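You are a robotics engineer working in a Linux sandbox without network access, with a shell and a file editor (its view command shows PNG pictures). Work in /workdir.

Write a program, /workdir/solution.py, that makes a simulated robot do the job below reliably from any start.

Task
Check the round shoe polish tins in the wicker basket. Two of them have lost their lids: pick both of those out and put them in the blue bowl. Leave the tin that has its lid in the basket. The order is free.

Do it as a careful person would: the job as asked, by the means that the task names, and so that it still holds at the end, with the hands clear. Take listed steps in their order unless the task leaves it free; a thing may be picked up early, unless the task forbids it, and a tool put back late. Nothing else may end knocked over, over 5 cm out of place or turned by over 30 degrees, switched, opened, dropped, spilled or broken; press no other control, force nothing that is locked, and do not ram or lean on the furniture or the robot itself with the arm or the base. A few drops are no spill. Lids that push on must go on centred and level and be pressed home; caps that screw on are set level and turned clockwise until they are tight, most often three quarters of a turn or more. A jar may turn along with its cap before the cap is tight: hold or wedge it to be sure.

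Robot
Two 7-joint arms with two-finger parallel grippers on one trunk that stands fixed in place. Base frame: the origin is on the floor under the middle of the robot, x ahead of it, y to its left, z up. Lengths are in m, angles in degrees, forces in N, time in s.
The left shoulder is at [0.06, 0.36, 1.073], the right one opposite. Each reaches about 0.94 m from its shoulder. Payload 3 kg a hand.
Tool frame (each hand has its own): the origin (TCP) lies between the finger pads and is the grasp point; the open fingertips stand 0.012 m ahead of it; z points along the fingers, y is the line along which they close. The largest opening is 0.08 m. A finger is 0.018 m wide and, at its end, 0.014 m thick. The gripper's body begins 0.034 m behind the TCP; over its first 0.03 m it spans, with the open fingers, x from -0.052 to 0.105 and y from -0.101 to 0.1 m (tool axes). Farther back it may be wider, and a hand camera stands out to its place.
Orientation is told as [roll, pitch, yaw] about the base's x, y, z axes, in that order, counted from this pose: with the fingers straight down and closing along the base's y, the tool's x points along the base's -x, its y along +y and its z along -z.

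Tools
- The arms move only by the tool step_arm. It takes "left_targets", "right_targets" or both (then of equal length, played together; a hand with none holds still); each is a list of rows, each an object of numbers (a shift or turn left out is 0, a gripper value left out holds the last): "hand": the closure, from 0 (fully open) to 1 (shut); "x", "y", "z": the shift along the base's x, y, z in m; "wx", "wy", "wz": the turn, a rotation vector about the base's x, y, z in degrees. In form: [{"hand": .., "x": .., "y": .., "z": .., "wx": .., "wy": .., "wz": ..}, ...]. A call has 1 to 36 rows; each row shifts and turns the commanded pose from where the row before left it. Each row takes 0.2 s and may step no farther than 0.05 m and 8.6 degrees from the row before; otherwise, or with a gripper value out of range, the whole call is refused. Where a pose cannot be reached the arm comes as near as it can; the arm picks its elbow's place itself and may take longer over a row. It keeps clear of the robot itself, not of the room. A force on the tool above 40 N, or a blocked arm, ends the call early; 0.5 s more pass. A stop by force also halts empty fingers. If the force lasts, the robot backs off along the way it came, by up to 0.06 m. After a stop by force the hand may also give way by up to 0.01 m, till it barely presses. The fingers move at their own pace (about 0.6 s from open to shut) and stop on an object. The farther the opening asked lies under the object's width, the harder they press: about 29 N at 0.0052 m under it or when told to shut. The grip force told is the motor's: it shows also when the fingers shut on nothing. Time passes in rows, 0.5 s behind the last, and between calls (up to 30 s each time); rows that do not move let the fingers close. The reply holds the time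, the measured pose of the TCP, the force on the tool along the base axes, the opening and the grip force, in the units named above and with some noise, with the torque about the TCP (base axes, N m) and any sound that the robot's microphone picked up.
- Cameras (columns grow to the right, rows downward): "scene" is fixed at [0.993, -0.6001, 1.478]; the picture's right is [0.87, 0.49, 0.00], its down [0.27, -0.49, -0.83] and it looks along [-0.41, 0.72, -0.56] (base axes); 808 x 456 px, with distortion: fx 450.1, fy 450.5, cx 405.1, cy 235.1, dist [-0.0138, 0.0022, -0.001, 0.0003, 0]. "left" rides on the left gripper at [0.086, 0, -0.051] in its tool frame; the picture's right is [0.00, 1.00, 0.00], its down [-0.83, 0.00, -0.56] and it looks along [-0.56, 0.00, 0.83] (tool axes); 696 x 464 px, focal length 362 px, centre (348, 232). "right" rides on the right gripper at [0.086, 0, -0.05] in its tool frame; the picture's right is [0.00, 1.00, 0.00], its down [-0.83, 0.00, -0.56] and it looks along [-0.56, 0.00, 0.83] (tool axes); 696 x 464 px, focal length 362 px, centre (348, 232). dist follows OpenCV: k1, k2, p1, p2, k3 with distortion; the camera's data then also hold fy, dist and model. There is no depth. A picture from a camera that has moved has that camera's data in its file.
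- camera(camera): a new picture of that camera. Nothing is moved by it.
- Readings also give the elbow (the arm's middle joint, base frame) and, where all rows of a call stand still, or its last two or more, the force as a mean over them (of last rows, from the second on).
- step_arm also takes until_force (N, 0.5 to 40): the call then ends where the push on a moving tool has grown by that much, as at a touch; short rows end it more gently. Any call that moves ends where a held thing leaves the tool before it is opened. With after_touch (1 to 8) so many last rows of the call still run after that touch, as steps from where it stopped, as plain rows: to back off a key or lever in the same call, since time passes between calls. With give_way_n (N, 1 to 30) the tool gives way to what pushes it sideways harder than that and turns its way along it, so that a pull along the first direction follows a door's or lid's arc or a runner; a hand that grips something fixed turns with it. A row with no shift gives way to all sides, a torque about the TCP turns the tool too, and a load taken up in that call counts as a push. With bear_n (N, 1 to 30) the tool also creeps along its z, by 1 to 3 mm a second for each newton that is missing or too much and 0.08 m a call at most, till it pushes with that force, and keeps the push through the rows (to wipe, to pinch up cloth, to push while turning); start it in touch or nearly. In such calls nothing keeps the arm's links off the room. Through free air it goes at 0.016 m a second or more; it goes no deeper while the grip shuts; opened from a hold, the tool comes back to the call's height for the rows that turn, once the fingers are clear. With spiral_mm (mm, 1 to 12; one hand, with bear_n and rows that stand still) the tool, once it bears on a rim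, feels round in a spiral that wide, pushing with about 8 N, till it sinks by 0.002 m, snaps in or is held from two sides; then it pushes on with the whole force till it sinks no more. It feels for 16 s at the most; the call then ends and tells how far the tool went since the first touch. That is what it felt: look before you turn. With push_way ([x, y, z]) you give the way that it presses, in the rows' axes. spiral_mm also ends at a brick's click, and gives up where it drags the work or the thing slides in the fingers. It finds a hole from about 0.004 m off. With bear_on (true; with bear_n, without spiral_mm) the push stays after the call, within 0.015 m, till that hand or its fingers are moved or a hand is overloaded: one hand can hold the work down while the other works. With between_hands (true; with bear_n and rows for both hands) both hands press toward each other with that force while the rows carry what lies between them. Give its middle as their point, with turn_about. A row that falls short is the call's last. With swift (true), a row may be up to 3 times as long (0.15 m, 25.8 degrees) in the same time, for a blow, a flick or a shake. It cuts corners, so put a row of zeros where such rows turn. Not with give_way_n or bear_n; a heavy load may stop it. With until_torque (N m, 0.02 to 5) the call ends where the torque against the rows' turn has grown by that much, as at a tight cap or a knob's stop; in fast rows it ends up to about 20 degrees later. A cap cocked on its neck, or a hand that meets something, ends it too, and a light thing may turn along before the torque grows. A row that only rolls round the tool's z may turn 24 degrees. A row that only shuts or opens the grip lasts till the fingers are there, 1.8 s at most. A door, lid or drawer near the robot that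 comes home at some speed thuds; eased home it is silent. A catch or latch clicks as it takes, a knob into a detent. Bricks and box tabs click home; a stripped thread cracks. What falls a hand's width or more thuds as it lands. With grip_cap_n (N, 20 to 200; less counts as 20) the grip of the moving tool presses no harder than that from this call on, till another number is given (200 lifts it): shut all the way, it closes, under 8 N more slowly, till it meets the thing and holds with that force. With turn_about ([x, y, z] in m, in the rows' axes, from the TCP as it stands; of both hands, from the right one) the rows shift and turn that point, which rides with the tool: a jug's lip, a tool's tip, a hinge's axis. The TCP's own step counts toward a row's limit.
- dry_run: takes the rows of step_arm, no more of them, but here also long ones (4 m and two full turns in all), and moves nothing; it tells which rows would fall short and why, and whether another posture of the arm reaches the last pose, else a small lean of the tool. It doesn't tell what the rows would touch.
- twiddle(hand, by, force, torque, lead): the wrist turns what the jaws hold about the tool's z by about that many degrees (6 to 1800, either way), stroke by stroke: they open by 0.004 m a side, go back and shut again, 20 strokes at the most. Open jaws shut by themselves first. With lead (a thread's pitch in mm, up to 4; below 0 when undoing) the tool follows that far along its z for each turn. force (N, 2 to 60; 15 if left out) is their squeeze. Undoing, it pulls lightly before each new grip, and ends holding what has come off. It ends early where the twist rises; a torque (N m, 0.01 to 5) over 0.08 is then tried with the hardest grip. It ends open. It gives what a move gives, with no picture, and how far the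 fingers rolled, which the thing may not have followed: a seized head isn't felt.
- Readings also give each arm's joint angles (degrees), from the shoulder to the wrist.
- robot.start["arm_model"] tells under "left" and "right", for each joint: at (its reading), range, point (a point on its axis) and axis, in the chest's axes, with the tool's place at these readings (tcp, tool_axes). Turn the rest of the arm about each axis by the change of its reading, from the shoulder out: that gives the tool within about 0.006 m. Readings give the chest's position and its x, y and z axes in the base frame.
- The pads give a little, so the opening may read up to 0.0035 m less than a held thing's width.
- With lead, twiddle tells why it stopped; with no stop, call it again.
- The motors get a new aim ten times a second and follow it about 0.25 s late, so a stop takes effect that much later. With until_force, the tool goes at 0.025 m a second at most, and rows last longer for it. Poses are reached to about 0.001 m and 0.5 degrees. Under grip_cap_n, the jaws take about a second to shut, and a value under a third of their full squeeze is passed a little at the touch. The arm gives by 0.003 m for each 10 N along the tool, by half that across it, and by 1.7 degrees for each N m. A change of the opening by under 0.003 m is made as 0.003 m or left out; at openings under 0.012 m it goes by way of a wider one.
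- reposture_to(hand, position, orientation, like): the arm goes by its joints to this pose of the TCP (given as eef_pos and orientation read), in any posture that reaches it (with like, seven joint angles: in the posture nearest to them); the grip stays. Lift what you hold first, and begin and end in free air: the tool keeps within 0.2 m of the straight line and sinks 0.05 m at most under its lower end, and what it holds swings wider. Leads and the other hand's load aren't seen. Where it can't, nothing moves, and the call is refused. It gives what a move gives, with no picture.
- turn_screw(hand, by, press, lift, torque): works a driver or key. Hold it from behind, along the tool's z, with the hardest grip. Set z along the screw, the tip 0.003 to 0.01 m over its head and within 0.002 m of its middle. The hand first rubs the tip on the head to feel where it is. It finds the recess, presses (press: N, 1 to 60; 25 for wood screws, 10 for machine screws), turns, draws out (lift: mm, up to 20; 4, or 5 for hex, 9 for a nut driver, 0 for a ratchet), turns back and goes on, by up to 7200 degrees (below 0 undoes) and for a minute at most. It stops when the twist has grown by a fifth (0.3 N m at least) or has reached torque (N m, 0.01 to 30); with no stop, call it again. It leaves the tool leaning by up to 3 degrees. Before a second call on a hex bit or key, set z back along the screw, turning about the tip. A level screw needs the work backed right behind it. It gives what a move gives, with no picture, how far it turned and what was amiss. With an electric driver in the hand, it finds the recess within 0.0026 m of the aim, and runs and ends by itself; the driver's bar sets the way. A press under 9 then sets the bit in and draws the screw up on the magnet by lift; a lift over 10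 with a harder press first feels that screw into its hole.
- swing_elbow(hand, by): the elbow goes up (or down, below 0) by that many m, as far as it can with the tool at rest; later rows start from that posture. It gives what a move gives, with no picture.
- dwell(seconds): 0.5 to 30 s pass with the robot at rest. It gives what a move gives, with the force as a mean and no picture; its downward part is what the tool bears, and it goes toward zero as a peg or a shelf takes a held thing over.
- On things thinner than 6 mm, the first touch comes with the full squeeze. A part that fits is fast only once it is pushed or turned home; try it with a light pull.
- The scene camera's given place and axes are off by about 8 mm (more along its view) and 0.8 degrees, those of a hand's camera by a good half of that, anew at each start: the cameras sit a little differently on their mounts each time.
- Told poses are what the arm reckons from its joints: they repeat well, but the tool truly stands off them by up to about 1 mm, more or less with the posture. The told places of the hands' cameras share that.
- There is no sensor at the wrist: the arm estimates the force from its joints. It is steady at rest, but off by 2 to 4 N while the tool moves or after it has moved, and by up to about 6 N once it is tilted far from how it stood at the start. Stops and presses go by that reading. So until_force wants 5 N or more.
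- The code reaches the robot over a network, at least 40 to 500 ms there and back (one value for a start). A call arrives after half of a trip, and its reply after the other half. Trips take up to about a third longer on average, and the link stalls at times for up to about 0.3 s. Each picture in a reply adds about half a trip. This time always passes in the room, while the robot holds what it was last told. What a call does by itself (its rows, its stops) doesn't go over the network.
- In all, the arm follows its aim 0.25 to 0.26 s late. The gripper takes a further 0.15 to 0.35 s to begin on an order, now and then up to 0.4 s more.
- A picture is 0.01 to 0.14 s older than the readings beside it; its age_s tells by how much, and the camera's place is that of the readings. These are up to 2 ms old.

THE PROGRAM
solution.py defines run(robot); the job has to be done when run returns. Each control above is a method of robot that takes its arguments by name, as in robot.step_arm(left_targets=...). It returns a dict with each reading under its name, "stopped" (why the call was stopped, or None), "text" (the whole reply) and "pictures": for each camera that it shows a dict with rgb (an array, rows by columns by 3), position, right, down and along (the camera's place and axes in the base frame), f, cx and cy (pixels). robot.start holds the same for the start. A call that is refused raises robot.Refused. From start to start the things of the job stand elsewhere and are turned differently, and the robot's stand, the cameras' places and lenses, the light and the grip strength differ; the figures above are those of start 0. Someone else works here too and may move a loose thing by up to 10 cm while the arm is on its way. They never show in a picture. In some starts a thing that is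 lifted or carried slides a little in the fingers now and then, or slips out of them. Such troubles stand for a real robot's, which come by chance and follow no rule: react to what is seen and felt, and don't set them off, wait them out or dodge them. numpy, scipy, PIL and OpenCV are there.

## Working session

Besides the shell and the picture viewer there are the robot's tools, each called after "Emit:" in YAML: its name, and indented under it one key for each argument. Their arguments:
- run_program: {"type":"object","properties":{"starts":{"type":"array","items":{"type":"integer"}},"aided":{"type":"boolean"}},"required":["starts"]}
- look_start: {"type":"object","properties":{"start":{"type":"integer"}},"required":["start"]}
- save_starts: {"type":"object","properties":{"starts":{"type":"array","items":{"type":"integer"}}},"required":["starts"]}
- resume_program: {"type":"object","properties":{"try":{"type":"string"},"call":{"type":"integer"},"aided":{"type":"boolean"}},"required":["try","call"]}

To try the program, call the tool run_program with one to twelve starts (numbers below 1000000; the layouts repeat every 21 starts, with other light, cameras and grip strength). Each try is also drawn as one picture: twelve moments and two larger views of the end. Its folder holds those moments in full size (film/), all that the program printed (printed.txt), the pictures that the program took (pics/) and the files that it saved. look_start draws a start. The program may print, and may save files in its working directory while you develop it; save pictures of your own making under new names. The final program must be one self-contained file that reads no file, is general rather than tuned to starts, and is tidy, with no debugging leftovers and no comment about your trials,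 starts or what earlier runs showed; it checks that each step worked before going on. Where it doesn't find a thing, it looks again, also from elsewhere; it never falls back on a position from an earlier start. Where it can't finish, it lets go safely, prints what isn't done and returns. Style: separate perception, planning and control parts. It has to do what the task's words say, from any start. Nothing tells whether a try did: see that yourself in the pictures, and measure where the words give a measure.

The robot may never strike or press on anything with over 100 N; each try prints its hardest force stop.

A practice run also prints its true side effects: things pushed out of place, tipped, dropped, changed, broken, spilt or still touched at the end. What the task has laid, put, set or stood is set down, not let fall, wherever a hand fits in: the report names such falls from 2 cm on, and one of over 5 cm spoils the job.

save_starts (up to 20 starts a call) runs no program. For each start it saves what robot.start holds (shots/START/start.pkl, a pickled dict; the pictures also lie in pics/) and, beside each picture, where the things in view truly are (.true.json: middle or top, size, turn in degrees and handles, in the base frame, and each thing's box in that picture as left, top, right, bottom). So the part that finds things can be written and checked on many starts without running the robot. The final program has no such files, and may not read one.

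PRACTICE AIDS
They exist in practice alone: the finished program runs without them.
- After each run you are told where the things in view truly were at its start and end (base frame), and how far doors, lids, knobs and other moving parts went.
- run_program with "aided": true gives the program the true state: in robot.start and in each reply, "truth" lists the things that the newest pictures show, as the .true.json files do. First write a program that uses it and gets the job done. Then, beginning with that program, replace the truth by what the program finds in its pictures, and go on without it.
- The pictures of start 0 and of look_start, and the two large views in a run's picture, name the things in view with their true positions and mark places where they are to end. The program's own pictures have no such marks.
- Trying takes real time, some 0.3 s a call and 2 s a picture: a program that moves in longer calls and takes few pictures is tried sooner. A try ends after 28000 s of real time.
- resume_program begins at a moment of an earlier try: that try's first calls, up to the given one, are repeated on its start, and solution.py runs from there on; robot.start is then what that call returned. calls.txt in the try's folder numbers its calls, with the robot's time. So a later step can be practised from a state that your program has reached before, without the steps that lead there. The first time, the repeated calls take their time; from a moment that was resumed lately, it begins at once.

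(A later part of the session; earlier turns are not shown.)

```bash
cd /workdir && cat src/e_ctrl.py
```

```text
# ------------------------------------------------------------------------------------------------
# Control
# ------------------------------------------------------------------------------------------------

class Setback(Exception):
    """A step did not work; the job goes on from a new look."""


class Arms:
    """Moves, grips and pictures, with the latest readings."""

    def __init__(self, robot):
        self.robot = robot
        self.seats = {hand: find_camera_seat(robot.start["pictures"][hand]) for hand in SIDE}
        self.poses, self.openings, self.stopped = {}, {}, None
        self.note(robot.start)

    def note(self, reply):
        self.stopped = reply.get("stopped")
        for hand in SIDE:
            tilt = Rotation.from_euler("xyz", reply[hand + "_orientation"], degrees=True).as_matrix()
            self.poses[hand] = np.array(reply[hand + "_eef_pos"]), tilt @ STRAIGHT_DOWN
            self.openings[hand] = reply[hand + "_grip_width"]

    def is_open(self, hand):
        return self.openings[hand] > FULL_OPENING - 0.001

    def look(self, hand):
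        """A new view from that hand's camera."""
        picture = self.robot.camera(camera=hand)["pictures"][hand]
        if self.seats[hand][1] < 0.75 and self.is_open(hand):
            self.seats[hand] = max(self.seats[hand], find_camera_seat(picture), key=lambda seat: seat[1])
        view = View(picture, self.seats[hand][0])
        self.poses[hand] = view.tcp, view.tool_axes
        return view

    def play(self, rows, **options):
        """Play each hand's list of rows. Returns whether they ran to their end."""
        count = max(map(len, rows.values()))
        rows = {hand + "_targets": own + [{"x": 0.0}] * (count - len(own)) for hand, own in rows.items()}
        for first in range(0, count, MAX_ROWS):
            try:
                self.note(self.robot.step_arm(**options, **{name: own[first:first + MAX_ROWS]
                                                            for name, own in rows.items()}))
            except self.robot.Refused as refusal:
                self.stopped = str(refusal)
            if self.stopped:
                return False
        return True

    def move(self, paths, step=0.04, **options):
        """Take one or both hands through their lists of poses. Returns whether they got to the last ones."""
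        rows = {hand: path_rows(hand, [self.poses[hand]] + path, step) for hand, path in paths.items()}
        return (self.play(rows, **options)
                and all(np.linalg.norm(self.poses[hand][0] - path[-1][0]) < 0.006 for hand, path in paths.items()))

    def shift(self, hand, vector, **options):
        position, axes = self.poses[hand]
        return self.move({hand: [(position + vector, axes)]}, **options)

    def draw_back(self, hand):
        """Move a hand away from the other one, against the way its fingers point."""
        position, axes = self.poses[hand]
        return self.move({hand: [within_reach(hand, position - FACE_APPROACH * axes[:, 2], axes)]})

    def set_opening(self, hand, opening, then_shift=np.zeros(3)):
        """Drive the fingers to that opening and make the shift without a pause. Returns the opening reached."""
        position, axes = self.poses[hand]
        if opening < FULL_OPENING or not self.is_open(hand):
            self.play({hand: [{"hand": 1 - opening / FULL_OPENING}]
                       + path_rows(hand, [(position, axes), (position + then_shift, axes)], 0.009)})
        return self.openings[hand]


class Job:
    """The steps of the job, each of which checks that it worked."""

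    def __init__(self, robot):
        self.arms, self.world = Arms(robot), World()
        self.start_pictures = robot.start["pictures"]
        self.held = dict.fromkeys(SIDE)    # a Hold for a tin held by its diameter, its face if held by its faces
        self.failures = []                 # grips that did not work
        self.blocked = 0                   # how often the held tin's way down in the bowl was barred
        self.left_at = None                # where a tin last left a hand outside the bowl

    # -- getting about

    @property
    def safe_height(self):
        return self.world.table + BOWL_HEIGHT + 0.035

    def ascent(self, hand, top=None):
        """Poses that take a hand up from between the things on the table, by default to above them all."""
        now, axes = self.arms.poses[hand]
        if self.world.table is None or now[2] > self.safe_height - 0.005:
            return []
        heights = [max(now[2], self.world.table + BASKET_HEIGHT + 0.03), top or self.safe_height]
        return [within_reach(hand, at_height(now, height), axes) for height in heights]

    def route(self, hand, position, axes):
        """Poses that lead over everything on the table to that pose, or to one above it."""
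        if self.world.table is not None:
            position = at_height(position, max(position[2], self.safe_height))
        return self.ascent(hand) + [within_reach(hand, position, axes)]

    def park(self, hand):
        return (np.linalg.norm(self.arms.poses[hand][0] - park_pose(hand)[0]) < 0.01
                or self.arms.move({hand: self.route(hand, *park_pose(hand))}))

    def travel(self, hand, position, axes):
        """Go to a pose in free air, with the other hand out of the way."""
        return self.park(other(hand)) and self.arms.move({hand: self.route(hand, position, axes)})

    def look_at(self, target, yaw=0.0, height=0.24, ahead=0.4):
        """A picture of a place on the table, by an empty hand that reaches it; None if there is none."""
        nearer = "left" if target[1] > 0.05 else "right"
        for hand in (nearer, other(nearer)):
            pose = view_pose(hand, target, height, yaw, ahead)
            if pose and not self.held[hand] and self.travel(hand, *pose):
                return self.arms.look(hand)
        return None

    # -- looking for things

    def overviews(self, from_start=True):
        """Pictures from above of all that the arms reach, beginning with those taken at the start."""
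        for hand in SIDE if from_start else ():
            yield View(self.start_pictures[hand], self.arms.seats[hand][0])
        for (y, yaw), hand in product(((0.2, 0.0), (0.45, 0.3), (0.05, -0.6), (0.3, 1.2)), SIDE):
            pose = np.array([0.56, y * SIDE[hand], 1.2]), attitude(yaw * SIDE[hand])
            if not self.held[hand] and self.travel(hand, *pose):
                yield self.arms.look(hand)

    def survey(self):
        """Find the bowl, the table's height and the basket."""
        world = self.world
        for view in self.overviews():
            if world.measure_table(view):
                close = self.look_at(world.bowl.rim, height=0.19, ahead=0.42)
                if close and world.measure_table(close):
                    break
        else:
            return False
        for view in self.overviews():
            tins = [tin.centre for tin in find_tins(view, world.table) if tin.face != "base"]
            close = tins and self.look_at(at_height(np.median(tins, 0), world.table), height=0.28)
            if close:
                world.update(close)
                if world.basket:
                    return True
        return False

    def inspect_bowl(self):
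        """See where the bowl stands and what lies in it."""
        self.world.in_bowl = []
        for yaw in (0.0, -0.9, 0.7):
            view = self.look_at(self.world.bowl.rim, yaw, height=0.19, ahead=0.3)
            if view:
                self.world.update(view)
                if self.world.in_bowl:
                    return

    def find_next_grip(self):
        """Look until a loose tin is known well enough to be gripped; None if the bowl holds all, or none is found."""
        world = self.world
        world.loose = []
        for number, (place, yaw) in enumerate(search_places(world, self.left_at)):
            view = self.look_at(place, yaw, height=0.25, ahead=0.45)
            if view:
                world.update(view)
            for turn_by in (0.9, -0.9, 1.7, -1.7):
                unsure = next((tin for tin in world.loose if tin.other_pose), None)
                view = unsure and self.look_at(unsure.centre, yaw + turn_by, height=0.19)
                if view:
                    world.update(view)
            if number == 1 and not world.loose and world.bowl_count < OPEN_TINS:
                self.inspect_bowl()
            grip = plan_grip(world, self.failures)
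            if grip or number >= 1 and not world.loose and world.bowl_count >= OPEN_TINS:
                return grip
        views = list(filter(None, (self.look_at(at_height(world.basket.rim, world.table), yaw, height=0.25, ahead=0.45)
                                   for yaw in (0.0, 1.2, -1.2))))
        if len(views) > 1:
            world.update_standing(views)
        return plan_topple(world, self.failures)

    # -- handling a tin

    def check_hold(self, hand, arrived=True):
        """Raise a setback if the tin has left that hand or the last move was cut short."""
        arms = self.arms
        least = 0.05 if isinstance(self.held[hand], Hold) else 0.012
        if (arms.openings[hand] < least or not arrived) and arms.set_opening(hand, 0.0) < least:
            self.held[hand], self.left_at, self.world.tumbled = None, arms.poses[hand][0], True
            raise Setback(f"the tin slipped out of the {hand} hand")
        if not arrived:
            raise Setback("a hand was stopped on its way")

    def fail(self, grip, reason):
        """Give up a grip and remember it, so that the next one differs."""
        self.failures.append(grip)
        raise Setback(reason)

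    def confirm(self, grip):
        """The grip, set right by a new picture of its tin."""
        world, before, view = self.world, grip.tin, self.arms.look(grip.hand)
        tin = min(world.update(view), key=lambda tin: gap(tin.centre, before.centre), default=None)
        face = circle(before.centre + TIN_HEIGHT / 2 * before.normal, before.normal, 0.03, 12)
        if tin and gap(tin.centre, before.centre) < 0.012 and not tin.other_pose:
            grip = replace(grip, tin=tin)
        elif before.is_level and world.in_sight(view, face).mean() > 0.5:
            self.fail(grip, "the tin is not where it was")
        itself = next((tin for tin in world.loose if gap(tin.centre, grip.tin.centre) < 0.02), None)
        if grip.clearance(world, itself) < -0.004:
            self.fail(grip, "there is no room for the fingers")
        return grip

    def come_above(self, grip):
        """Bring the open hand over a tin and look at it from there."""
        self.arms.set_opening(grip.hand, FULL_OPENING)
        if not self.travel(grip.hand, *grip.pose_at(self.safe_height)):
            self.fail(grip, "the hand did not get above the tin")
        return self.confirm(grip)

    def take(self, grip):
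        """Close a hand on a tin, after a last look from close by."""
        arms, hand = self.arms, grip.hand
        close_by = grip.tin.centre[2] + grip.tin.half_height + FINGERTIP + 0.012
        if not arms.move({hand: [grip.pose_at(close_by)]}, step=0.01, until_force=7):
            self.fail(grip, "the hand did not get near the tin")
        grip = self.confirm(grip)
        if not arms.move({hand: [grip.pose_at(close_by), (grip.position, grip.axes)]}, step=0.005, until_force=7):
            self.fail(grip, "the fingers met something on their way down")
        if not (0.067 if grip.lifts else 0.062) < arms.set_opening(hand, 0.0) < 0.075:
            self.fail(grip, "the fingers did not close on the tin's diameter")
        self.held[hand] = grip.hold
        self.world.loose = [tin for tin in self.world.loose if gap(tin.centre, grip.tin.centre) > 0.02]
        return grip

    def release(self, hand):
        self.held[hand], self.left_at = None, self.arms.poses[hand][0]
        self.arms.set_opening(hand, FULL_OPENING)

    def drag(self, grip):
        """Draw the gripped tin into the open; the next look tells whether it got there."""
        self.failures.append(grip)
        self.arms.shift(grip.hand, grip.shift, step=0.005, until_force=12)
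        self.release(grip.hand)
        self.arms.shift(grip.hand, 0.05 * grip.way_out)

    def slide(self, grip):
        """Draw a tin into the open with a light push on its rim; the next look tells whether it got there."""
        arms, hand = self.arms, grip.hand
        self.failures.append(grip)
        arms.set_opening(hand, grip.opening)
        arms.move({hand: [grip.pose_at(grip.position[2] - 0.008)]}, step=0.005, until_force=6)
        landed = arms.stopped and abs(arms.poses[hand][0][2] - grip.position[2]) < 0.006
        if landed:
            arms.shift(hand, grip.shift, step=0.004, bear_n=8, push_way=[0, 0, -1])
        self.left_at = arms.poses[hand][0]
        arms.shift(hand, 0.05 * grip.way_out)
        arms.set_opening(hand, FULL_OPENING)
        if not landed:
            raise Setback("the fingertips did not land on the tin")

    def topple(self, grip):
        """Tip a standing tin away from what it leans on; the next look tells whether it fell."""
        arms, hand, self.world.tumbled = self.arms, grip.hand, True
        self.failures.append(grip)
        arms.set_opening(hand, grip.opening)
        landed = arms.move({hand: [(grip.position, grip.axes)]}, step=0.005, until_force=6)
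        if landed:
            arms.shift(hand, grip.shift, step=0.004, until_force=6)
        self.left_at = arms.poses[hand][0]
        arms.move({hand: self.ascent(hand)})
        arms.set_opening(hand, FULL_OPENING)
        if not landed:
            raise Setback("the fingers did not get behind the tin")

    def set_down(self, hand):
        """Lay a tin that is held by its diameter on a free place that the right hand reaches."""
        arms, self.world.tumbled = self.arms, True
        rest = plan_rest(self.world, hand, self.held[hand], arms.poses[hand][0])
        if not rest:
            self.put_back(hand)
            return
        position, axes = rest
        above = at_height(position, self.world.table + BASKET_HEIGHT + 0.03), axes
        self.check_hold(hand, arms.move({hand: self.route(hand, position, axes) + [above]}))
        arms.move({hand: [rest]}, step=0.005, until_force=6)
        self.release(hand)

    def put_back(self, hand):
        """Lower a tin that has no better place into the basket, till it touches, and let go of it."""
        position = at_height(self.world.basket.rim, self.safe_height + 0.05)
        self.travel(hand, position, attitude(heading(hand, position), -0.3))
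        self.arms.shift(hand, (self.world.table + FINGERTIP - position[2]) * UP, step=0.005, until_force=6)
        self.release(hand)

    def offer(self):
        """Carry the right hand's tin to the handover, level for as long as the arm's reach allows."""
        offer = plan_offer(self.world, self.held["right"])
        if not offer:
            raise Setback("the hands cannot meet")
        from_basket = self.world.basket.beyond_wall(self.arms.poses["right"][0]) < 0
        path = self.ascent("right", offer[0][2] if from_basket else None)
        path += plan_carry(path[-1][0], offer, self.held["right"])
        self.check_hold("right", self.arms.move({"right": path}))

    def come_for_tin(self, distances, **options):
        """Move the left hand along its way to the offered tin. Returns whether it got there."""
        path = taking_path(*self.arms.poses["right"], self.held["right"], distances)
        arrived = self.arms.move({"left": [within_reach("left", *pose) for pose in path]}, **options)
        self.check_hold("right")
        return arrived

    def hand_over(self):
        """The left hand takes the offered tin by its faces, after a look at how it sits in the right hand."""
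        arms = self.arms
        for approach in ([FACE_APPROACH], [], []):
            arms.set_opening("left", FACE_OPENING)
            self.check_hold("right", self.come_for_tin(approach + [FACE_WAIT]))
            self.held["right"] = find_seat_in_hand(arms.look("right"), self.held["right"])
            if (self.come_for_tin([FACE_WAIT - 0.01, 0], step=0.005, until_force=7)
                    and 0.015 < arms.set_opening("left", 0.0) < 0.024):
                self.held["left"] = self.held["right"].face
                self.release("right")
                self.check_hold("left", arms.draw_back("right"))
                return
        raise Setback("the left hand did not close on the tin's faces")

    def hover_over_bowl(self):
        """Hold the left hand's tin over its place in the bowl, till a picture shows that the bowl stands there."""
        arms, world = self.arms, self.world
        high = world.bowl.rim[2] + FACE_GRIP + TIN_RADIUS + 0.023
        now, now_axes = arms.poses["left"]
        path = [within_reach("left", at_height(now, high), now_axes)]
        for _ in range(4):
            rim = world.bowl.rim
            position, axes, _ = plan_stand(world, self.held["left"], self.blocked)
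            path.append(within_reach("left", at_height(position, high), axes))
            self.check_hold("left", arms.move({"left": path, "right": self.route("right", *park_pose("right"))}))
            path = []
            if not world.update_bowl(arms.look("left")):
                if not any(map(world.update_bowl, self.overviews(from_start=False))):
                    break
                self.park("right")
            elif gap(rim, world.bowl.rim) < 0.006:
                return
        raise Setback("the bowl is not where it was")

    def lay_in_bowl(self):
        """Stand the left hand's tin on its edge in the bowl and tip it over onto its base."""
        arms, world = self.arms, self.world
        self.hover_over_bowl()
        position, axes, push = plan_stand(world, self.held["left"], self.blocked)
        clear = max(position[2] + 0.015, height_of_contents(world) + FACE_GRIP + TIN_RADIUS + 0.025)
        if arms.move({"left": [(at_height(position, z), axes) for z in (world.bowl.rim[2] + 0.07, clear)]}, step=0.02):
            arms.move({"left": [(position, axes)]}, step=0.005, until_force=6)
        self.check_hold("left")
        if arms.poses["left"][0][2] > position[2] + 0.03:
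            self.blocked += 1
            raise Setback("the tin met something high up in the bowl")
        self.held["left"], self.left_at, self.blocked = None, None, 0
        world.bowl_count += 1
        arms.set_opening("left", TIP_OPENING, then_shift=push + 0.003 * UP)
        arms.move({"left": self.ascent("left")})
        arms.set_opening("left", FULL_OPENING)
        self.inspect_bowl()

    def fetch(self, grip):
        """Bring one tin a step further: into the bowl, or to where it can be taken from."""
        grip = self.come_above(grip)
        if grip.purpose == "slide":
            self.slide(grip)
        elif grip.purpose == "topple":
            self.topple(grip)
        elif grip.purpose == "drag":
            self.drag(self.take(grip))
        elif grip.purpose == "relay":
            if not plan_rest(self.world, grip.hand, grip.hold, grip.position):
                self.fail(grip, "there is no free place for the tin")
            self.set_down(self.take(grip).hand)
        else:
            self.take(grip)
            self.offer()
            self.hand_over()
            self.lay_in_bowl()

    def free_hands(self):
        """After a setback: open the empty hands and draw them back from whatever they are near."""
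        arms = self.arms
        for hand in SIDE:
            if self.held[hand]:
                continue
            position = arms.poses[hand][0]
            if np.linalg.norm(position - arms.poses[other(hand)][0]) < 0.12:
                arms.set_opening(hand, FACE_OPENING if hand == "left" else FULL_OPENING)
                arms.draw_back(hand)
            elif self.world.bowl.distance(position) < 0:
                arms.move({hand: self.ascent(hand)})
            arms.set_opening(hand, FULL_OPENING)

    def recover(self):
        """After a setback: clear the hands and set down whatever they still hold."""
        self.free_hands()
        for hand in SIDE:
            if isinstance(self.held[hand], Hold):
                self.park(other(hand))
                self.set_down(hand)
            elif self.held[hand]:
                self.lay_in_bowl()

    def work(self):
        """Look, plan and act, round by round, till no lidless tin is left that a hand can get at."""
        if not self.survey():
            print("The bowl and the basket with the tins were not both found.")
            return
        upset = False
        for _ in range(MAX_ROUNDS):
            try:
                if upset:
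                    self.recover()
                upset = False
                grip = self.find_next_grip()
                if not grip:
                    return
                self.fetch(grip)
            except Setback as setback:
                print(f"Trying again: {setback}.")
                upset = True
        self.free_hands()

    def finish(self):
        """Let go of anything still held, draw both hands clear and tell how far the job got."""
        for hand in SIDE:
            if self.held[hand]:
                self.put_back(hand)
        for hand in SIDE:
            self.park(hand)
        missing = max(OPEN_TINS - self.world.bowl_count, len(self.world.loose))
        if missing > 0:
            print(f"Not done: {missing} lidless tin(s) not known to be in the bowl.")
        elif not self.world.in_bowl:
            print("Not confirmed: both lidless tins were let go in the bowl, but no picture shows them there.")
        else:
            print("Done: both lidless tins are in the bowl.")


def run(robot):
    job = Job(robot)
    try:
        job.work()
    finally:
        job.finish()
```

```bash
cd /workdir && cut -c1-200 runs/038_start252/dev_out.txt | sed -n 1,70p
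```

```text
1 t147 survey>look_at>travel L 10 [0.7875, 0.2299, 1.1147] [0, 0, 0] w 0.0799 F [2, 0, 0] 
2 survey>look_at LOOK left #0 [0.791, 0.231, 0.874]/0 [0.776, 0.232, 0.915]/0 [0.765, -0.095, 0.896]/129
3 t151 survey>look_at>travel>park L 10 [0.4797, 0.3996, 1.2034] [0, 0, 0] w 0.0799 F [2, -1, -2] 
4 t155 survey>look_at>travel R 11 [0.7259, -0.0625, 1.1044] [0, -10, 0] w 0.0799 F [-1, 1, -1] 
5 survey>look_at LOOK right #1 [0.791, 0.231, 0.874]/0 [0.776, 0.232, 0.915]/0 [0.765, -0.095, 0.896]/129
6 t158 find_next_grip>look_at>travel R 4 [0.7955, -0.1485, 1.0579] [0, 0, 0] w 0.0799 F [-2, 1, 0] 
7 find_next_grip>look_at LOOK right #2 [0.791, 0.231, 0.874]/0 [0.776, 0.232, 0.915]/0 [0.765, -0.095, 0.896]/129
   PLAN [] bowl [0.7786 0.2313 0.9706] [] -> None
8 t161 find_next_grip>look_at>travel R 6 [0.7238, 0.0383, 1.0744] [0, -10, 0] w 0.0799 F [-1, 0, -1] 
9 find_next_grip>look_at LOOK right #3 [0.791, 0.231, 0.874]/0 [0.776, 0.232, 0.915]/0 [0.765, -0.095, 0.896]/129
10 t165 find_next_grip>inspect_bowl>look_at>travel>park R 13 [0.4802, -0.3992, 1.2016] [0, 0, 0] w 0.0799 F [0, 1, 0] 
11 t168 find_next_grip>inspect_bowl>look_at>travel L 9 [0.7774, 0.2307, 1.1251] [0, -10, 0] w 0.0799 F [2, 0, 0] 
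12 find_next_grip>inspect_bowl>look_at LOOK left #4 [0.791, 0.231, 0.874]/0 [0.776, 0.232, 0.915]/0 [0.765, -0.095, 0.896]/129
   PLAN [] bowl [0.7792 0.2314 0.9706] [([0.016, -0.001, -0.098], 0)] -> None
13 t170 find_next_grip>look_at>travel L 4 [0.7642, 0.1021, 1.0599] [0, 0, 0] w 0.0799 F [1, 1, 1] 
14 find_next_grip>look_at LOOK left #5 [0.791, 0.231, 0.874]/0 [0.776, 0.232, 0.915]/0 [0.765, -0.095, 0.896]/129
   PLAN [] bowl [0.7771 0.231  0.9706] [([0.016, -0.001, -0.098], 0)] -> None
15 t174 find_next_grip>look_at>travel L 7 [0.7364, 0.3689, 1.0594] [0, 0, 0] w 0.0799 F [1, 0, 0] 
16 find_next_grip>look_at LOOK left #6 [0.791, 0.231, 0.874]/0 [0.776, 0.232, 0.915]/0 [0.765, -0.095, 0.896]/129
   PLAN [] bowl [0.7759 0.2322 0.9706] [([0.016, -0.001, -0.098], 0)] -> None
17 t178 find_next_grip>look_at>travel>park L 8 [0.4793, 0.4014, 1.2038] [0, 0, 0] w 0.0799 F [1, -2, 0] 
18 t181 find_next_grip>look_at>travel R 10 [0.8178, -0.3497, 1.0579] [0, 0, 0] w 0.0799 F [-1, 1, 1] 
19 find_next_grip>look_at LOOK right #7 [0.791, 0.231, 0.874]/0 [0.776, 0.232, 0.915]/0 [0.765, -0.095, 0.896]/129
   PLAN [] bowl [0.7759 0.2322 0.9706] [([0.016, -0.001, -0.098], 0)] -> None
20 t185 find_next_grip>look_at>travel>park R 10 [0.4793, -0.4003, 1.2028] [0, 0, 0] w 0.0799 F [-1, 1, -1] 
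21 t187 find_next_grip>look_at>travel L 8 [0.7189, 0.5305, 1.0586] [0, 0, 0] w 0.0799 F [2, -1, 2] 
22 find_next_grip>look_at LOOK left #8 [0.791, 0.231, 0.874]/0 [0.776, 0.232, 0.915]/0 [0.765, -0.095, 0.896]/129
   PLAN [] bowl [0.7759 0.2322 0.9706] [([0.016, -0.001, -0.098], 0)] -> None
23 t190 find_next_grip>look_at>travel>park L 8 [0.4794, 0.3999, 1.2031] [0, 0, 0] w 0.0799 F [3, -2, 1] 
24 t193 find_next_grip>look_at>travel R 11 [0.801, -0.2249, 1.0744] [0, -10, 74] w 0.0799 F [0, 0, 0] 
25 find_next_grip>look_at LOOK right #9 [0.791, 0.231, 0.874]/0 [0.776, 0.232, 0.915]/0 [0.765, -0.095, 0.896]/129
   PLAN [] bowl [0.7759 0.2322 0.9706] [([0.016, -0.001, -0.098], 0)] -> None
26 t196 find_next_grip>look_at>travel R 4 [0.7614, -0.0988, 1.0911] [0, -20, 74] w 0.0799 F [-1, 0, 0] 
27 find_next_grip>look_at LOOK right #10 [0.791, 0.231, 0.874]/0 [0.776, 0.232, 0.915]/0 [0.765, -0.095, 0.896]/129
   PLAN [] bowl [0.7785 0.2426 0.9706] [([0.016, -0.001, -0.098], 0)] -> None
28 t200 find_next_grip>look_at>travel>park R 12 [0.4799, -0.4016, 1.2011] [0, 0, 0] w 0.0799 F [-1, 1, 1] 
29 t203 find_next_grip>look_at>travel L 11 [0.7851, 0.1287, 1.0592] [0, 0, -74] w 0.0799 F [1, 0, 0] 
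30 find_next_grip>look_at LOOK left #11 [0.791, 0.231, 0.874]/0 [0.776, 0.232, 0.915]/0 [0.765, -0.095, 0.896]/129
   PLAN [] bowl [0.7785 0.2426 0.9706] [([0.016, -0.001, -0.098], 0)] -> None
31 t206 find_next_grip>look_at>travel L 7 [0.7542, 0.3943, 1.0591] [0, 0, -74] w 0.0799 F [1, -1, -1] 
32 find_next_grip>look_at LOOK left #12 [0.791, 0.231, 0.874]/0 [0.776, 0.232, 0.915]/0 [0.765, -0.095, 0.896]/129
   PLAN [] bowl [0.778  0.2259 0.9706] [([0.016, -0.001, -0.098], 0)] -> None
33 t211 find_next_grip>look_at>travel>park L 10 [0.4798, 0.3983, 1.2033] [0, 0, 0] w 0.0799 F [0, 0, -1] 
34 t214 find_next_grip>look_at>travel R 11 [0.8233, -0.4229, 1.0747] [0, -10, 75] w 0.0799 F [-1, 0, 1] 
35 find_next_grip>look_at LOOK right #13 [0.791, 0.231, 0.874]/0 [0.776, 0.232, 0.915]/0 [0.765, -0.095, 0.896]/129
   PLAN [] bowl [0.778  0.2259 0.9706] [([0.016, -0.001, -0.098], 0)] -> None
36 t218 find_next_grip>look_at>travel>park R 11 [0.4802, -0.4012, 1.2026] [0, 0, 0] w 0.0799 F [0, 2, 0] 
37 t221 find_next_grip>look_at>travel L 10 [0.7379, 0.5546, 1.0594] [0, 0, -74] w 0.0799 F [2, -1, -1] 
38 find_next_grip>look_at LOOK left #14 [0.791, 0.231, 0.874]/0 [0.776, 0.232, 0.915]/0 [0.765, -0.095, 0.896]/129
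   PLAN [] bowl [0.778  0.2259 0.9706] [([0.016, -0.001, -0.098], 0)] -> None
39 t226 find_next_grip>look_at>travel L 15 [0.7675, -0.0142, 1.0916] [0, -20, -69] w 0.0799 F [2, 1, 0] 
40 find_next_grip>look_at LOOK left #15 [0.791, 0.231, 0.874]/0 [0.776, 0.232, 0.915]/0 [0.765, -0.095, 0.896]/129
   PLAN [] bowl [0.778  0.2259 0.9706] [([0.016, -0.001, -0.098], 0)] -> None
41 t230 find_next_grip>look_at>travel L 4 [0.7701, 0.1097, 1.0747] [0, -10, -69] w 0.0799 F [2, 0, 0] 
42 find_next_grip>look_at LOOK left #16 [0.791, 0.231, 0.874]/0 [0.776, 0.232, 0.915]/0 [0.765, -0.095, 0.896]/129
   PLAN [] bowl [0.778  0.2259 0.9706] [([0.016, -0.001, -0.098], 0)] -> None
43 t233 find_next_grip>look_at>travel>park L 11 [0.4793, 0.4005, 1.2023] [0, 0, 0] w 0.0799 F [1, -1, 0] 
44 t237 find_next_grip>look_at>travel R 12 [0.7399, -0.0326, 1.0909] [0, -20, 69] w 0.0799 F [2, 0, -1] 
45 find_next_grip>look_at LOOK right #17 [0.791, 0.231, 0.874]/0 [0.776, 0.232, 0.915]/0 [0.765, -0.095, 0.896]/129
   PLAN [] bowl [0.7788 0.2398 0.9706] [([0.016, -0.001, -0.098], 0)] -> None
46 t240 find_next_grip>look_at>travel>park R 12 [0.4804, -0.4012, 1.2027] [0, 0, 0] w 0.0799 F [-1, 1, 0] 
47 t244 find_next_grip>look_at>travel L 9 [0.7533, 0.347, 1.0597] [0, 0, 69] w 0.0799 F [1, -1, -1] 
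48 find_next_grip>look_at LOOK left #18 [0.791, 0.231, 0.874]/0 [0.776, 0.232, 0.915]/0 [0.765, -0.095, 0.896]/129
   PLAN [] bowl [0.7788 0.2398 0.9706] [([0.016, -0.001, -0.098], 0)] -> None
49 t248 find_next_grip>look_at>travel>park L 9 [0.4791, 0.4001, 1.2015] [0, 0, 0] w 0.0799 F [2, -2, 2] 
50 t251 find_next_grip>look_at>travel R 10 [0.8161, -0.279, 1.0736] [0, -10, -69] w 0.0799 F [-2, 1, 2] 
51 find_next_grip>look_at LOOK right #19 [0.791, 0.231, 0.874]/0 [0.776, 0.232, 0.915]/0 [0.765, -0.095, 0.896]/129
   PLAN [] bowl [0.7788 0.2398 0.9706] [([0.016, -0.001, -0.098], 0)] -> None
52 t255 find_next_grip>look_at>travel>park R 10 [0.4801, -0.4002, 1.2011] [0, 0, 0] w 0.0799 F [-2, 1, 0] 
53 t257 find_next_grip>look_at>travel L 9 [0.7363, 0.5052, 1.058] [0, 0, 69] w 0.0799 F [0, -2, 0] 
```

```bash
cd /workdir && cat src/a_head.py src/b_perc.py
```

```text
"""Put the two lidless shoe polish tins from the wicker basket into the blue bowl.

The hand does not fit into the bowl, so a tin held across its diameter could only be dropped in.
The right hand therefore lifts each tin by its diameter and offers it over the basket to the left
hand, which takes it by its faces, stands it on its edge in the bowl and tips it over onto its base.
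"""
from dataclasses import dataclass, replace
from functools import lru_cache
from itertools import product

import cv2
import numpy as np
from scipy.ndimage import map_coordinates
from scipy.spatial.transform import Rotation

UP = np.array([0.0, 0.0, 1.0])

# The things of the job (m).
OPEN_TINS = 2
TIN_RADIUS, TIN_HEIGHT = 0.036, 0.020
BOWL_RADIUS, BOWL_HEIGHT, BOWL_FLOOR, BOWL_TAPER = 0.085, 0.111, 0.004, 0.24
BASKET_INSIDE = np.array([0.0745, 0.1145])
BASKET_RIM, BASKET_CORNER, BASKET_HEIGHT, BASKET_FLOOR = 0.005, 0.012, 0.045, 0.005
# Radius of each disc that is sought in the pictures, and by how many pixels blur widens it.
DISCS = {"polish": (0.0314, -1.0), "base": (0.036, -2.8), "lid": (0.0368, 0.0), "bowl": (BOWL_RADIUS, 0.0)}
# The grid on which the free part of the table is mapped.
MAP_CORNER, MAP_CELL, MAP_CELLS = np.array([0.2, -0.8]), 0.005, (200, 320)

# The hand, in its tool frame (m).
CAMERA_PLACE = np.array([0.0864, 0.0, -0.051])
CAMERA_AXES = np.array([[0.0, -0.8267, -0.5627], [1.0, 0.0, 0.0], [0.0, -0.5627, 0.8267]])
PAD_EDGES = np.array([[[0.009, 0.0495, 0.0076], [0.009, 0.0495, -0.0069]],
                      [[0.008, 0.0472, -0.0079], [-0.008, 0.0472, -0.0079]],
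                      [[0.009, 0.0425, 0.0086], [0.009, 0.0485, 0.0086]]])
PAD_MIDDLE = np.array([0.009, 0.044, -0.002])
FINGERTIP, PALM, FULL_OPENING = 0.012, 0.034, 0.08
STRAIGHT_DOWN = np.diag([-1.0, 1.0, -1.0])

# The arms (m, radians).
SHOULDER = {"left": np.array([0.06, 0.36, 1.073]), "right": np.array([0.06, -0.36, 1.073])}
SIDE = {"left": 1.0, "right": -1.0}
ARM_REACH, WRIST_REACH, WRIST_BEHIND, WRIST_ASIDE = 0.95, 0.712, 0.207, 0.088
ROLL_MIDDLE, ROLL_RANGE = np.radians(45), np.radians(152)

# The way of working (m).
FACE_GRIP = 0.025       # from the tin's middle to the TCP of the hand that holds it by its faces
FACE_OPENING = 0.038    # of that hand as it comes to take the tin
FACE_APPROACH = 0.08    # from how far it comes
FACE_WAIT = 0.04        # where it waits for a last look at the tin
HANDS_APART = 0.022     # how near its TCP may come to the other hand's
STAND_RANGE = 0.034     # how far from the bowl's middle its fingers may go
STAND_LEAN = 0.14       # radians by which it leans a tin that it stands on another
TIP_OPENING = 0.031     # of that hand as it tips the standing tin over
TIP_PUSH = 0.044        # the sideways move that does so
SLIDE_OPENING = 0.05    # at which both fingertips rest on a tin's rim
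TOPPLE_BEHIND = 0.055   # how far behind a standing tin's middle the shut fingers come down
TOPPLE_PUSH = 0.08      # the level move that tips it away from what it leans on
BASKET_PLAY = 0.038     # how far from its place the basket may be dragged at worst
MAX_ROWS, MAX_ROUNDS, MAX_TOPPLES = 36, 60, 5


def other(hand):
    return "left" if hand == "right" else "right"


def unit(vector):
    return vector / np.linalg.norm(vector, axis=-1, keepdims=True)


def turn(vector):
    """Rotation matrix of a rotation vector in radians."""
    return Rotation.from_rotvec(vector).as_matrix()


def gap(a, b):
    """Horizontal distance between points."""
    return np.linalg.norm(np.asarray(a)[..., :2] - np.asarray(b)[..., :2], axis=-1)


def corner_distance(a, b):
    """Signed distance from the region in which both a and b are negative."""
    return np.hypot(np.maximum(a, 0), np.maximum(b, 0)) + np.minimum(np.maximum(a, b), 0)


def circle(centre, normal, radius, count=72):
    """Points on a circle, anticlockwise about its normal."""
    first = unit(np.cross(normal, [0.6, 0.8, 0.0]) + 1e-9)
    angles = np.linspace(0, 2 * np.pi, count, endpoint=False)[:, None]
    return centre + radius * (np.cos(angles) * first + np.sin(angles) * np.cross(normal, first))


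def at_height(point, height):
    return np.array([point[0], point[1], height])


@dataclass(eq=False)
class Tin:
    face: str            # which face is seen: "polish", "base" or "lid"
    centre: np.ndarray
    normal: np.ndarray   # out of that face
    score: float = 0.0
    other_pose: tuple = None   # one picture leaves two choices of (centre, normal), till it is settled

    @property
    def tilt(self):
        return np.arccos(np.clip(self.normal[2], -1, 1))

    @property
    def is_level(self):
        return self.tilt < 0.05

    @property
    def downhill(self):
        return unit(self.normal * [1, 1, 0])

    @property
    def half_height(self):
        return TIN_RADIUS * np.sin(self.tilt) + TIN_HEIGHT / 2 * abs(self.normal[2])

    def distance(self, points):
        along = (points - self.centre) @ self.normal
        across = np.linalg.norm(np.cross(points - self.centre, self.normal), axis=-1)
        return corner_distance(across - TIN_RADIUS, np.abs(along) - TIN_HEIGHT / 2)


@dataclass(eq=False)
class Basket:
    rim: np.ndarray      # middle of the rim
    yaw: float

    def beyond_wall(self, points):
        """Horizontal distance from the inner side of the wall, negative within the basket."""
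        local = np.abs(((points - self.rim) @ turn(self.yaw * UP))[..., :2]) - BASKET_INSIDE + BASKET_CORNER
        return corner_distance(local[..., 0], local[..., 1]) - BASKET_CORNER

    def distance(self, points, outward=0.0):
        """Distance from the wall, taken as thicker by that much outward (inward, if negative)."""
        aside = np.abs(self.beyond_wall(points) - (BASKET_RIM + outward) / 2) - (BASKET_RIM + abs(outward)) / 2
        return corner_distance(aside, points[..., 2] - self.rim[2])


@dataclass(eq=False)
class Bowl:
    rim: np.ndarray      # middle of the rim

    def distance(self, points):
        """Distance from the bowl, taken as a solid cone."""
        below = self.rim[2] - points[..., 2]
        return corner_distance(gap(points, self.rim) - BOWL_RADIUS + BOWL_TAPER * np.maximum(below, 0), -below)

    def holds(self, tin):
        return self.distance(tin.centre) < -0.01


@dataclass(eq=False)
class Hold:
    """A tin held by its diameter."""
    face: str            # the face toward the palm
    centre: np.ndarray   # in the tool frame
    droop: float         # angle by which its edge opposite the camera hangs away from the palm


# ------------------------------------------------------------------------------------------------
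# Perception
# ------------------------------------------------------------------------------------------------

class View:
    """A hand camera's picture, with the camera's true seat on the hand taken into account."""

    def __init__(self, picture, seat=np.zeros(6)):
        told = np.column_stack([picture["right"], picture["down"], picture["along"]])
        self.tool_axes = told @ CAMERA_AXES.T
        self.tcp = picture["position"] - self.tool_axes @ CAMERA_PLACE
        self.origin = picture["position"] + told @ seat[:3]
        self.axes = told @ turn(seat[3:])
        self.focal, self.middle = picture["f"], np.array([picture["cx"], picture["cy"]])
        rgb = cv2.GaussianBlur(picture["rgb"].astype(np.float32) / 255, (0, 0), 0.9)
        self.light = rgb.mean(2)
        red, green, blue = np.log(cv2.GaussianBlur(rgb, (0, 0), 0.9) + 0.04).transpose(2, 0, 1)
        self.warm, self.red, self.magenta = red - blue, red - green, red + blue - 2 * green
        texture = cv2.GaussianBlur(np.hypot(*np.gradient(np.log(self.light + 0.05))), (0, 0), 1.0)
        self.rough = self.warm + np.minimum(8 * texture, 0.5)   # low on plain metal only

    def project(self, points):
        local = (points - self.origin) @ self.axes
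        return local[..., :2] / np.maximum(local[..., 2:], 1e-3) * self.focal + self.middle

    def rays(self, pixels):
        plane = (pixels - self.middle) / self.focal
        return unit(np.concatenate([plane, np.ones_like(plane[..., :1])], -1) @ self.axes.T)

    def shows(self, pixels, margin=3):
        return np.all((pixels >= margin) & (pixels < np.array(self.light.shape[::-1]) - margin), -1)

    def behind_fingers(self, points):
        """Which of these points the open fingers hide."""
        eye, rays = (self.origin - self.tcp) @ self.tool_axes, (points - self.origin) @ self.tool_axes
        share = (PAD_MIDDLE[0] - eye[0]) / np.minimum(rays[:, 0], -1e-6)
        _, y, z = (eye + share[:, None] * rays).T
        return (share < 1) & (np.abs(np.abs(y) - PAD_MIDDLE[1]) < 0.013) & (z < FINGERTIP + 0.001)

    def outline(self, points, bleed=0.0):
        """Pixels and outward normals of a closed convex curve, widened by bleed pixels."""
        pixels = self.project(points)
        normals = unit((np.roll(pixels, -1, 0) - np.roll(pixels, 1, 0))[:, ::-1] * [1, -1] + 1e-9)
        normals *= np.sign(np.sum(normals * (pixels - pixels.mean(0))))
        return pixels + bleed * normals, normals

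    def edge_channel(self, kind):
        """A channel that rises outward at the edge of that kind of disc, and the least rise per pixel."""
        if kind == "polish":
            return self.light - 0.2 * self.red, 0.01
        return (self.rough, 0.03) if kind == "base" else (self.warm, 0.02)


def sample(channel, pixels):
    """A channel's values at these (column, row) places."""
    return map_coordinates(channel, [pixels[..., 1], pixels[..., 0]], order=1, mode="nearest")


def fit_outline(outline, view, channel, rise, guess, spread, reaches, tolerance=0.9):
    """Move a model's outline onto the nearest places where the channel rises outward.

    Returns the model's parameters and the share of the outline that lies within tolerance of such an edge.
    """
    guess, spread = np.array(guess, float), np.array(spread, float)
    values = guess.copy()
    for reach in reaches:
        pixels, normals = outline(values)
        steps = np.arange(-reach - 1, reach + 1.01, 0.25)
        profiles = sample(channel, pixels[:, None] + steps[:, None] * normals[:, None])
        slopes = (profiles[:, 8:] - profiles[:, :-8]) / 2
        best = slopes.argmax(1)
        found = view.shows(pixels) & (slopes.max(1) > rise) & (best > 0) & (best < slopes.shape[1] - 1)
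        offsets = steps[4:-4][best]
        jacobian = np.column_stack([np.sum((outline(values + 0.01 * change)[0] - pixels) * normals, 1) * 100
                                    for change in np.diag(spread)])
        step = np.zeros(len(values))
        for scale in (reach, reach / 3, 0.8, 0.5):
            weights = found / (1 + ((offsets - jacobian @ step) / scale) ** 2)
            step = np.linalg.solve(jacobian.T @ (weights[:, None] * jacobian) + np.eye(len(values)),
                                   jacobian.T @ (weights * offsets) - (values - guess) / spread)
        values += step * spread
    return values, float(np.mean(found & (np.abs(offsets - jacobian @ step) < tolerance)))


def find_camera_seat(picture):
    """Shift and turn of a hand camera on its mount, from the pads of the open fingers."""
    view = View(picture)
    edges = (np.concatenate([PAD_EDGES, PAD_EDGES * [1, -1, 1]]) - CAMERA_PLACE) @ CAMERA_AXES
    pads = (np.repeat([PAD_MIDDLE, PAD_MIDDLE * [1, -1, 1]], 3, 0) - CAMERA_PLACE) @ CAMERA_AXES
    points = np.linspace(edges[:, 0], edges[:, 1], 12, axis=1).reshape(-1, 3)

    def pixels_of(local):
        return local[..., :2] / local[..., 2:] * view.focal + view.middle

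    ends = pixels_of(edges)
    normals = unit((ends[:, 1] - ends[:, 0])[:, ::-1] * [1, -1])
    normals *= np.sign(np.sum((ends.mean(1) - pixels_of(pads)) * normals, 1))[:, None]
    normals = np.repeat(normals, 12, 0)
    shifts = np.mgrid[-13:14, -13:14, -20:21].reshape(3, -1).T / 1000
    shade = cv2.GaussianBlur(np.log(view.light + 0.05), (0, 0), 1.8)
    down, right = np.gradient(shade)
    votes = sum(sample(np.clip(right * normal[0] + down * normal[1], -0.1, 0.12), pixels_of(point - shifts))
                for point, normal in zip(points[::2], normals[::2]))
    return fit_outline(lambda seat: (pixels_of((points - seat[:3]) @ turn(seat[3:])), normals), view, view.light,
                       0.012, [*shifts[votes.argmax()], 0, 0, 0], [0.005] * 3 + [0.001, 0.001, 0.004], (5, 3, 2))


def round_patches(channel, levels):
    """Contours of the nearly elliptic patches in which the channel exceeds one of the levels."""
    seen = []
    for level in levels:
        mask = cv2.morphologyEx((channel > level).astype(np.uint8), cv2.MORPH_OPEN, np.ones((5, 5), np.uint8))
        for contour in cv2.findContours(mask, cv2.RETR_LIST, cv2.CHAIN_APPROX_NONE)[0]:
            area = cv2.contourArea(contour)
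            if area < 500:
                continue
            (u, v), (width, height), _ = cv2.fitEllipse(contour)
            shape = np.array([u, v, width, height])
            full = area > 0.88 * cv2.contourArea(cv2.convexHull(contour))
            if (full and abs(area / (np.pi * width * height / 4) - 1) < 0.08 and width > 0.2 * height
                    and all(np.abs(shape - other).max() > 0.06 * height for other in seen)):
                seen.append(shape)
                yield contour[:, 0].astype(float)


def circle_poses(view, contour, radius):
    """Both poses (centre, normal) of a circle of that radius that has this contour in the picture."""
    x, y = ((contour - view.middle) / view.focal).T
    a, b, c, d, e, f = np.linalg.svd(np.column_stack([x * x, x * y, y * y, x, y, x ** 0]), False)[2][-1]
    cone = np.array([[a, b / 2, d / 2], [b / 2, c, e / 2], [d / 2, e / 2, f]])
    (low, mid, high), vectors = np.linalg.eigh(-np.sign(np.linalg.det(cone)) * cone)
    if mid <= 0:
        return
    along, across = vectors[:, 0] * np.sign(vectors[2, 0]), vectors[:, 2]
    g, h = np.sqrt((high - mid) / (high - low)), np.sqrt((mid - low) / (high - low))
    for side in (1, -1):
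        centre = radius / np.sqrt(-high * low) * (side * g * low * across + h * high * along)
        yield view.origin + view.axes @ centre, view.axes @ -(side * g * across + h * along)


def fit_disc(view, kind, centre, normal, level):
    """Refine a disc's pose on the picture's edges; a level one keeps its normal."""
    radius, bleed = DISCS[kind]
    tangents = circle(np.zeros(3), normal, 1.0, 4)[:2]

    def normal_of(values):
        return normal if level else unit(normal + values[3:] @ tangents)

    size = radius * view.focal / np.linalg.norm(centre - view.origin)
    values, support = fit_outline(lambda v: view.outline(circle(v[:3], normal_of(v), radius), bleed),
                                  view, *view.edge_channel(kind), [*centre] + [0, 0] * (not level),
                                  [0.01] * 3 + [0.2] * 2 * (not level), (int(3 + size / 10), 4, 3, 2),
                                  max(0.9, size / 65))
    return values[:3], normal_of(values), support


def level_votes(view, channel, middle, span, shapes, soft):
    """For each level outline and each place on the plane through middle: how well the channel rises across it.

    Returns the places and one map of votes for each shape.
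    """
    cell = 0.002
    steps = np.arange(-span, span, cell / 2)
    places = middle + np.stack([*np.meshgrid(steps, steps, indexing="ij"), np.zeros((len(steps),) * 2)], -1)
    pixels = view.project(places).astype(np.float32)
    flat = cv2.GaussianBlur(cv2.remap(channel, pixels, None, cv2.INTER_LINEAR, borderMode=cv2.BORDER_REPLICATE),
                            (0, 0), 1.5)[::2, ::2]
    slope = np.stack(np.gradient(flat))
    slope *= view.shows(pixels[::2, ::2]) / (np.linalg.norm(slope, axis=0) + soft)
    maps = []
    for shape in shapes:
        normals = unit(np.cross(np.roll(shape, -1, 0) - np.roll(shape, 1, 0), UP))
        size = int(np.abs(shape).max() / cell) + 2
        kernels = np.zeros((2 * size + 1, 2 * size + 1, 2), np.float32)
        np.add.at(kernels, tuple((np.round(shape[:, :2] / cell).astype(int) + size).T), normals[:, :2] / len(shape))
        maps.append(sum(cv2.filter2D(slope[k], -1, kernels[..., k], borderType=cv2.BORDER_CONSTANT) for k in (0, 1)))
    return places[::2, ::2], np.array(maps)


def level_circles(view, channel, height, radius, soft, least):
    """Centres of level circles of that radius at that height, best first."""
    middle = at_height(view.origin + 0.3 * view.axes[:, 2], height)
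    places, (votes,) = level_votes(view, channel, middle, 0.4, [circle(np.zeros(3), UP, radius, 240)], soft)
    peaks = (votes > least) & (votes == cv2.dilate(votes, np.ones((15, 15), np.uint8)))
    return places[peaks][np.argsort(-votes[peaks])[:8]]


def face_kind(view, centre, normal, radius):
    """What a disc looks like: dark red polish, a plain metal base, a printed lid or none of them."""
    inner = np.concatenate([circle(centre, normal, share * radius, 36) for share in (0.2, 0.5, 0.8)])
    inner = view.project(inner[~view.behind_fingers(inner)])
    inner = inner[view.shows(inner)]
    if len(inner) < 60:
        return None
    dark, light, bright = np.percentile(sample(view.light, inner), [15, 50, 85])
    warm, red, magenta = (np.median(sample(channel, inner)) for channel in (view.warm, view.red, view.magenta))
    rings = view.project(np.array([circle(centre, normal, share * radius) for share in (1.03, 1.08, 1.2)]))
    if red > 0.1 and magenta > 0.04 or red > 0.2 and magenta > np.median(sample(view.magenta, rings[2])) + 0.12:
        return "polish" if np.median(sample(view.light, rings[:2]).max(0)) > 1.15 * light else None
    if -0.7 < warm < 0.3 and abs(magenta) < 0.2 and np.median(sample(view.warm, rings[2])) > warm + 0.2:
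        return "lid" if bright > 2.4 * dark else "base" if light > 0.15 else None
    return None


def read_tin(view, face, centre, normal=None):
    """The tin with a face at about this pose (level, if no normal is given), if the picture bears that out."""
    radius = DISCS[face][0]
    level = normal is None
    normal = UP if level else normal
    if face_kind(view, centre, normal, radius) != face:
        return None
    centre, normal, support = fit_disc(view, face, centre, normal, level)
    poses = sorted(circle_poses(view, view.project(circle(centre, normal, radius)), radius), key=lambda p: -p[1][2])
    if not poses:
        return None
    if not level:
        centre, normal = poses[0]
        if normal[2] > np.cos(np.radians(9)):
            return read_tin(view, face, centre)
    least = 0.7 if not level else 0.35 if face == "lid" else 0.5
    if support < least or face_kind(view, centre, normal, radius) != face:
        return None
    steeper = poses[1][0] - poses[1][1] * TIN_HEIGHT / 2, poses[1][1]
    return Tin(face, centre - normal * TIN_HEIGHT / 2, normal, support, steeper)


def find_tins(view, table):
    """All tins that the picture shows on or near the table, best supported first."""
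    top = table + TIN_HEIGHT + BASKET_FLOOR / 2
    found = [read_tin(view, "polish", centre)
             for centre in level_circles(view, -view.magenta, top, DISCS["polish"][0], 0.03, 0.2)]
    found += [read_tin(view, face, centre) for centre in level_circles(view, view.warm, top, TIN_RADIUS, 0.05, 0.2)
              for face in ("base", "lid")]
    for channel, levels, face in ((view.magenta, np.arange(-0.1, 0.35, 0.05), "polish"),
                                  (-np.log(view.light + 0.02), np.arange(0.7, 2.5, 0.2), "polish"),
                                  (-view.rough, np.arange(-0.8, 0.0, 0.1), "base")):
        for contour in round_patches(channel, levels):
            pose = next(circle_poses(view, contour, DISCS[face][0]), None)
            found.append(pose and read_tin(view, face, *pose))
    tins = []
    for tin in sorted(filter(None, found), key=lambda tin: -tin.score):
        ray = unit(tin.centre - view.origin)
        if (-0.005 < tin.centre[2] - table < 0.07
                and all(np.linalg.norm(np.cross(kept.centre - view.origin, ray)) > 0.02 for kept in tins)):
            lies_flat = tin.is_level and tin.centre[2] - table < 0.027
            tins.append(replace(tin, other_pose=None) if lies_flat else tin)
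    return tins


def find_bowl(view, heights):
    """The blue bowl, with its rim sought at these heights, or None."""
    best, best_support = None, 0.4
    for height in heights:
        for centre in level_circles(view, view.warm, height, BOWL_RADIUS, 0.03, 0.15)[:3]:
            inner = view.project(circle(centre, UP, 0.85 * BOWL_RADIUS))
            inner = inner[view.shows(inner)]
            if len(inner) > 30 and np.median(sample(view.warm, inner)) < -0.2:
                rim, _, support = fit_disc(view, "bowl", centre, UP, True)
                if support > best_support and abs(rim[2] - height) < 0.025:
                    best, best_support = Bowl(rim), support
    return best


def basket_outline(x, y, z, yaw):
    """Inner edge of the basket's rim, anticlockwise."""
    angles = np.linspace(0, np.pi / 2, 4)[:, None]
    bend = BASKET_CORNER * np.hstack([np.cos(angles), np.sin(angles)]) + BASKET_INSIDE - BASKET_CORNER
    quarter = np.vstack([np.linspace([BASKET_INSIDE[0], 0], bend[0], 22)[1:-1], bend,
                         np.linspace(bend[-1], [0, BASKET_INSIDE[1]], 14)[1:-1]])
    half = np.vstack([quarter, quarter[::-1] * [-1, 1]])
    return np.pad(np.vstack([half, -half]), ((0, 0), (0, 1))) @ turn(yaw * UP).T + [x, y, z]


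def find_basket(view, near, table, yaws):
    """The basket around that point, from the step between its shaded wall and its pale rim, or None."""
    def outline(values):
        points = basket_outline(*values[:2], table + BASKET_HEIGHT, values[2])
        outward = np.cross(np.roll(points, -1, 0) - np.roll(points, 1, 0), UP)
        inner_side_shows = np.sum(outward * (points - view.origin), 1) > 0
        return view.project(points - BASKET_RIM * UP * inner_side_shows[:, None]), view.outline(points)[1]

    shade = np.log(view.light + 0.05)
    middle = at_height(near, table + BASKET_HEIGHT - BASKET_RIM / 2)
    places, votes = level_votes(view, shade, middle, 0.26, [basket_outline(0, 0, 0, yaw) for yaw in yaws], 0.05)
    which, *place = np.unravel_index(votes.argmax(), votes.shape)
    values, support = fit_outline(outline, view, shade, 0.015, [*places[tuple(place)][:2], yaws[which]],
                                  [0.005, 0.005, 0.03], (7, 4, 3))
    if votes.max() < 0.3 or support < 0.25 or view.shows(outline(values)[0]).mean() < 0.7:
        return None
    return Basket(at_height(values, table + BASKET_HEIGHT), values[2])


def standing_poses(basket, table):
    """The ways in which a tin can stand on its edge against either side of the basket's wall."""
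    wall = basket_outline(*at_height(basket.rim, table), basket.yaw)
    outward = unit(np.cross(np.roll(wall, -1, 0) - np.roll(wall, 1, 0), UP))
    for (place, out), tilt, outside in product(zip(wall, outward), np.radians([45, 55, 65, 75, 88]), (False, True)):
        away, floor = (out, 0.0) if outside else (-out, BASKET_FLOOR)
        normal, slope = np.sin(tilt) * away + np.cos(tilt) * UP, np.sin(tilt) * UP - np.cos(tilt) * away
        foot = place + (BASKET_RIM * outside + (BASKET_HEIGHT - floor) / np.tan(tilt)) * away + floor * UP
        yield Tin("base", foot + TIN_RADIUS * slope + TIN_HEIGHT / 2 * normal, normal)


def find_standing_tins(views, basket, table):
    """Poses of a tin against the basket's wall that several views bear out, the likeliest first.

    A steep base mirrors the wicker, so such a tin is known by its bright side and by hiding the weave.
    """
    tins = list(standing_poses(basket, table))
    centres, normals = np.array([[tin.centre, tin.normal] for tin in tins]).transpose(1, 0, 2)[:, :, None]
    along, angles = unit(np.cross(UP, normals)), np.radians(np.arange(-180, 180, 12))[:, None]
    spokes = np.cos(angles) * np.cross(normals, along) + np.sin(angles) * along
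    sides, weaves, shares = [], [], []
    for view in views:
        wicker = np.median(sample(view.warm, view.project(basket_outline(*basket.rim, basket.yaw))))
        metal, texture = np.clip((wicker - view.warm - 0.15) / 0.25, 0, 1), view.rough - view.warm
        weave = np.median(sample(texture, view.project(circle(at_height(basket.rim, table), UP, 0.03))))
        side = centres + TIN_RADIUS * spokes
        facing = np.maximum(np.sum(spokes * unit(view.origin - side), -1), 0) * (np.cos(angles[:, 0]) > 0.3) + 1e-6
        band = sum(weight * sample(metal, view.project(side + offset * normals))
                   for offset, weight in ((-0.018, -0.2), (-0.006, 0.33), (0, 0.34), (0.006, 0.33), (0.018, -0.2)))
        sides.append(np.average(band, 1, facing))
        face = view.project(centres + 0.008 * normals + 0.024 * spokes)
        weaves.append(sample(np.clip(2 * texture / weave - 0.8, 0, 1) * (1 - metal), face).mean(1))
        shares.append(np.maximum(np.sum(normals * unit(view.origin - centres), -1)[:, 0], 0.01))
    inside = basket.beyond_wall(centres[:, 0]) < 0
    scores = np.min(sides, 0) - 0.6 * np.average(weaves, 0, shares) + 0.3 * inside
    return [replace(tins[index], score=scores[index]) for index in np.argsort(-scores) if scores[index] > 0.5]


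def find_seat_in_hand(view, hold):
    """How a tin that is held by its diameter sits between the fingers now."""
    radius, bleed = DISCS[hold.face]

    def outline(values):
        normal = view.tool_axes @ [-np.sin(values[2]), 0, -np.cos(values[2])]
        centre = view.tcp + view.tool_axes @ [values[0], 0, values[1]]
        return view.outline(circle(centre + normal * TIN_HEIGHT / 2, normal, radius, 120), bleed)

    guesses = hold.centre[::2] - np.outer([0, 0.006, 0.012], view.tool_axes[2, ::2])   # it may have slid down
    values, support = max((fit_outline(outline, view, *view.edge_channel(hold.face), [*guess, hold.droop],
                                       [0.003, 0.003, 0.1], (22, 10, 4, 3)) for guess in guesses),
                          key=lambda fit: fit[1])
    return replace(hold, centre=np.array([values[0], 0, values[1]]), droop=values[2]) if support > 0.3 else hold
```

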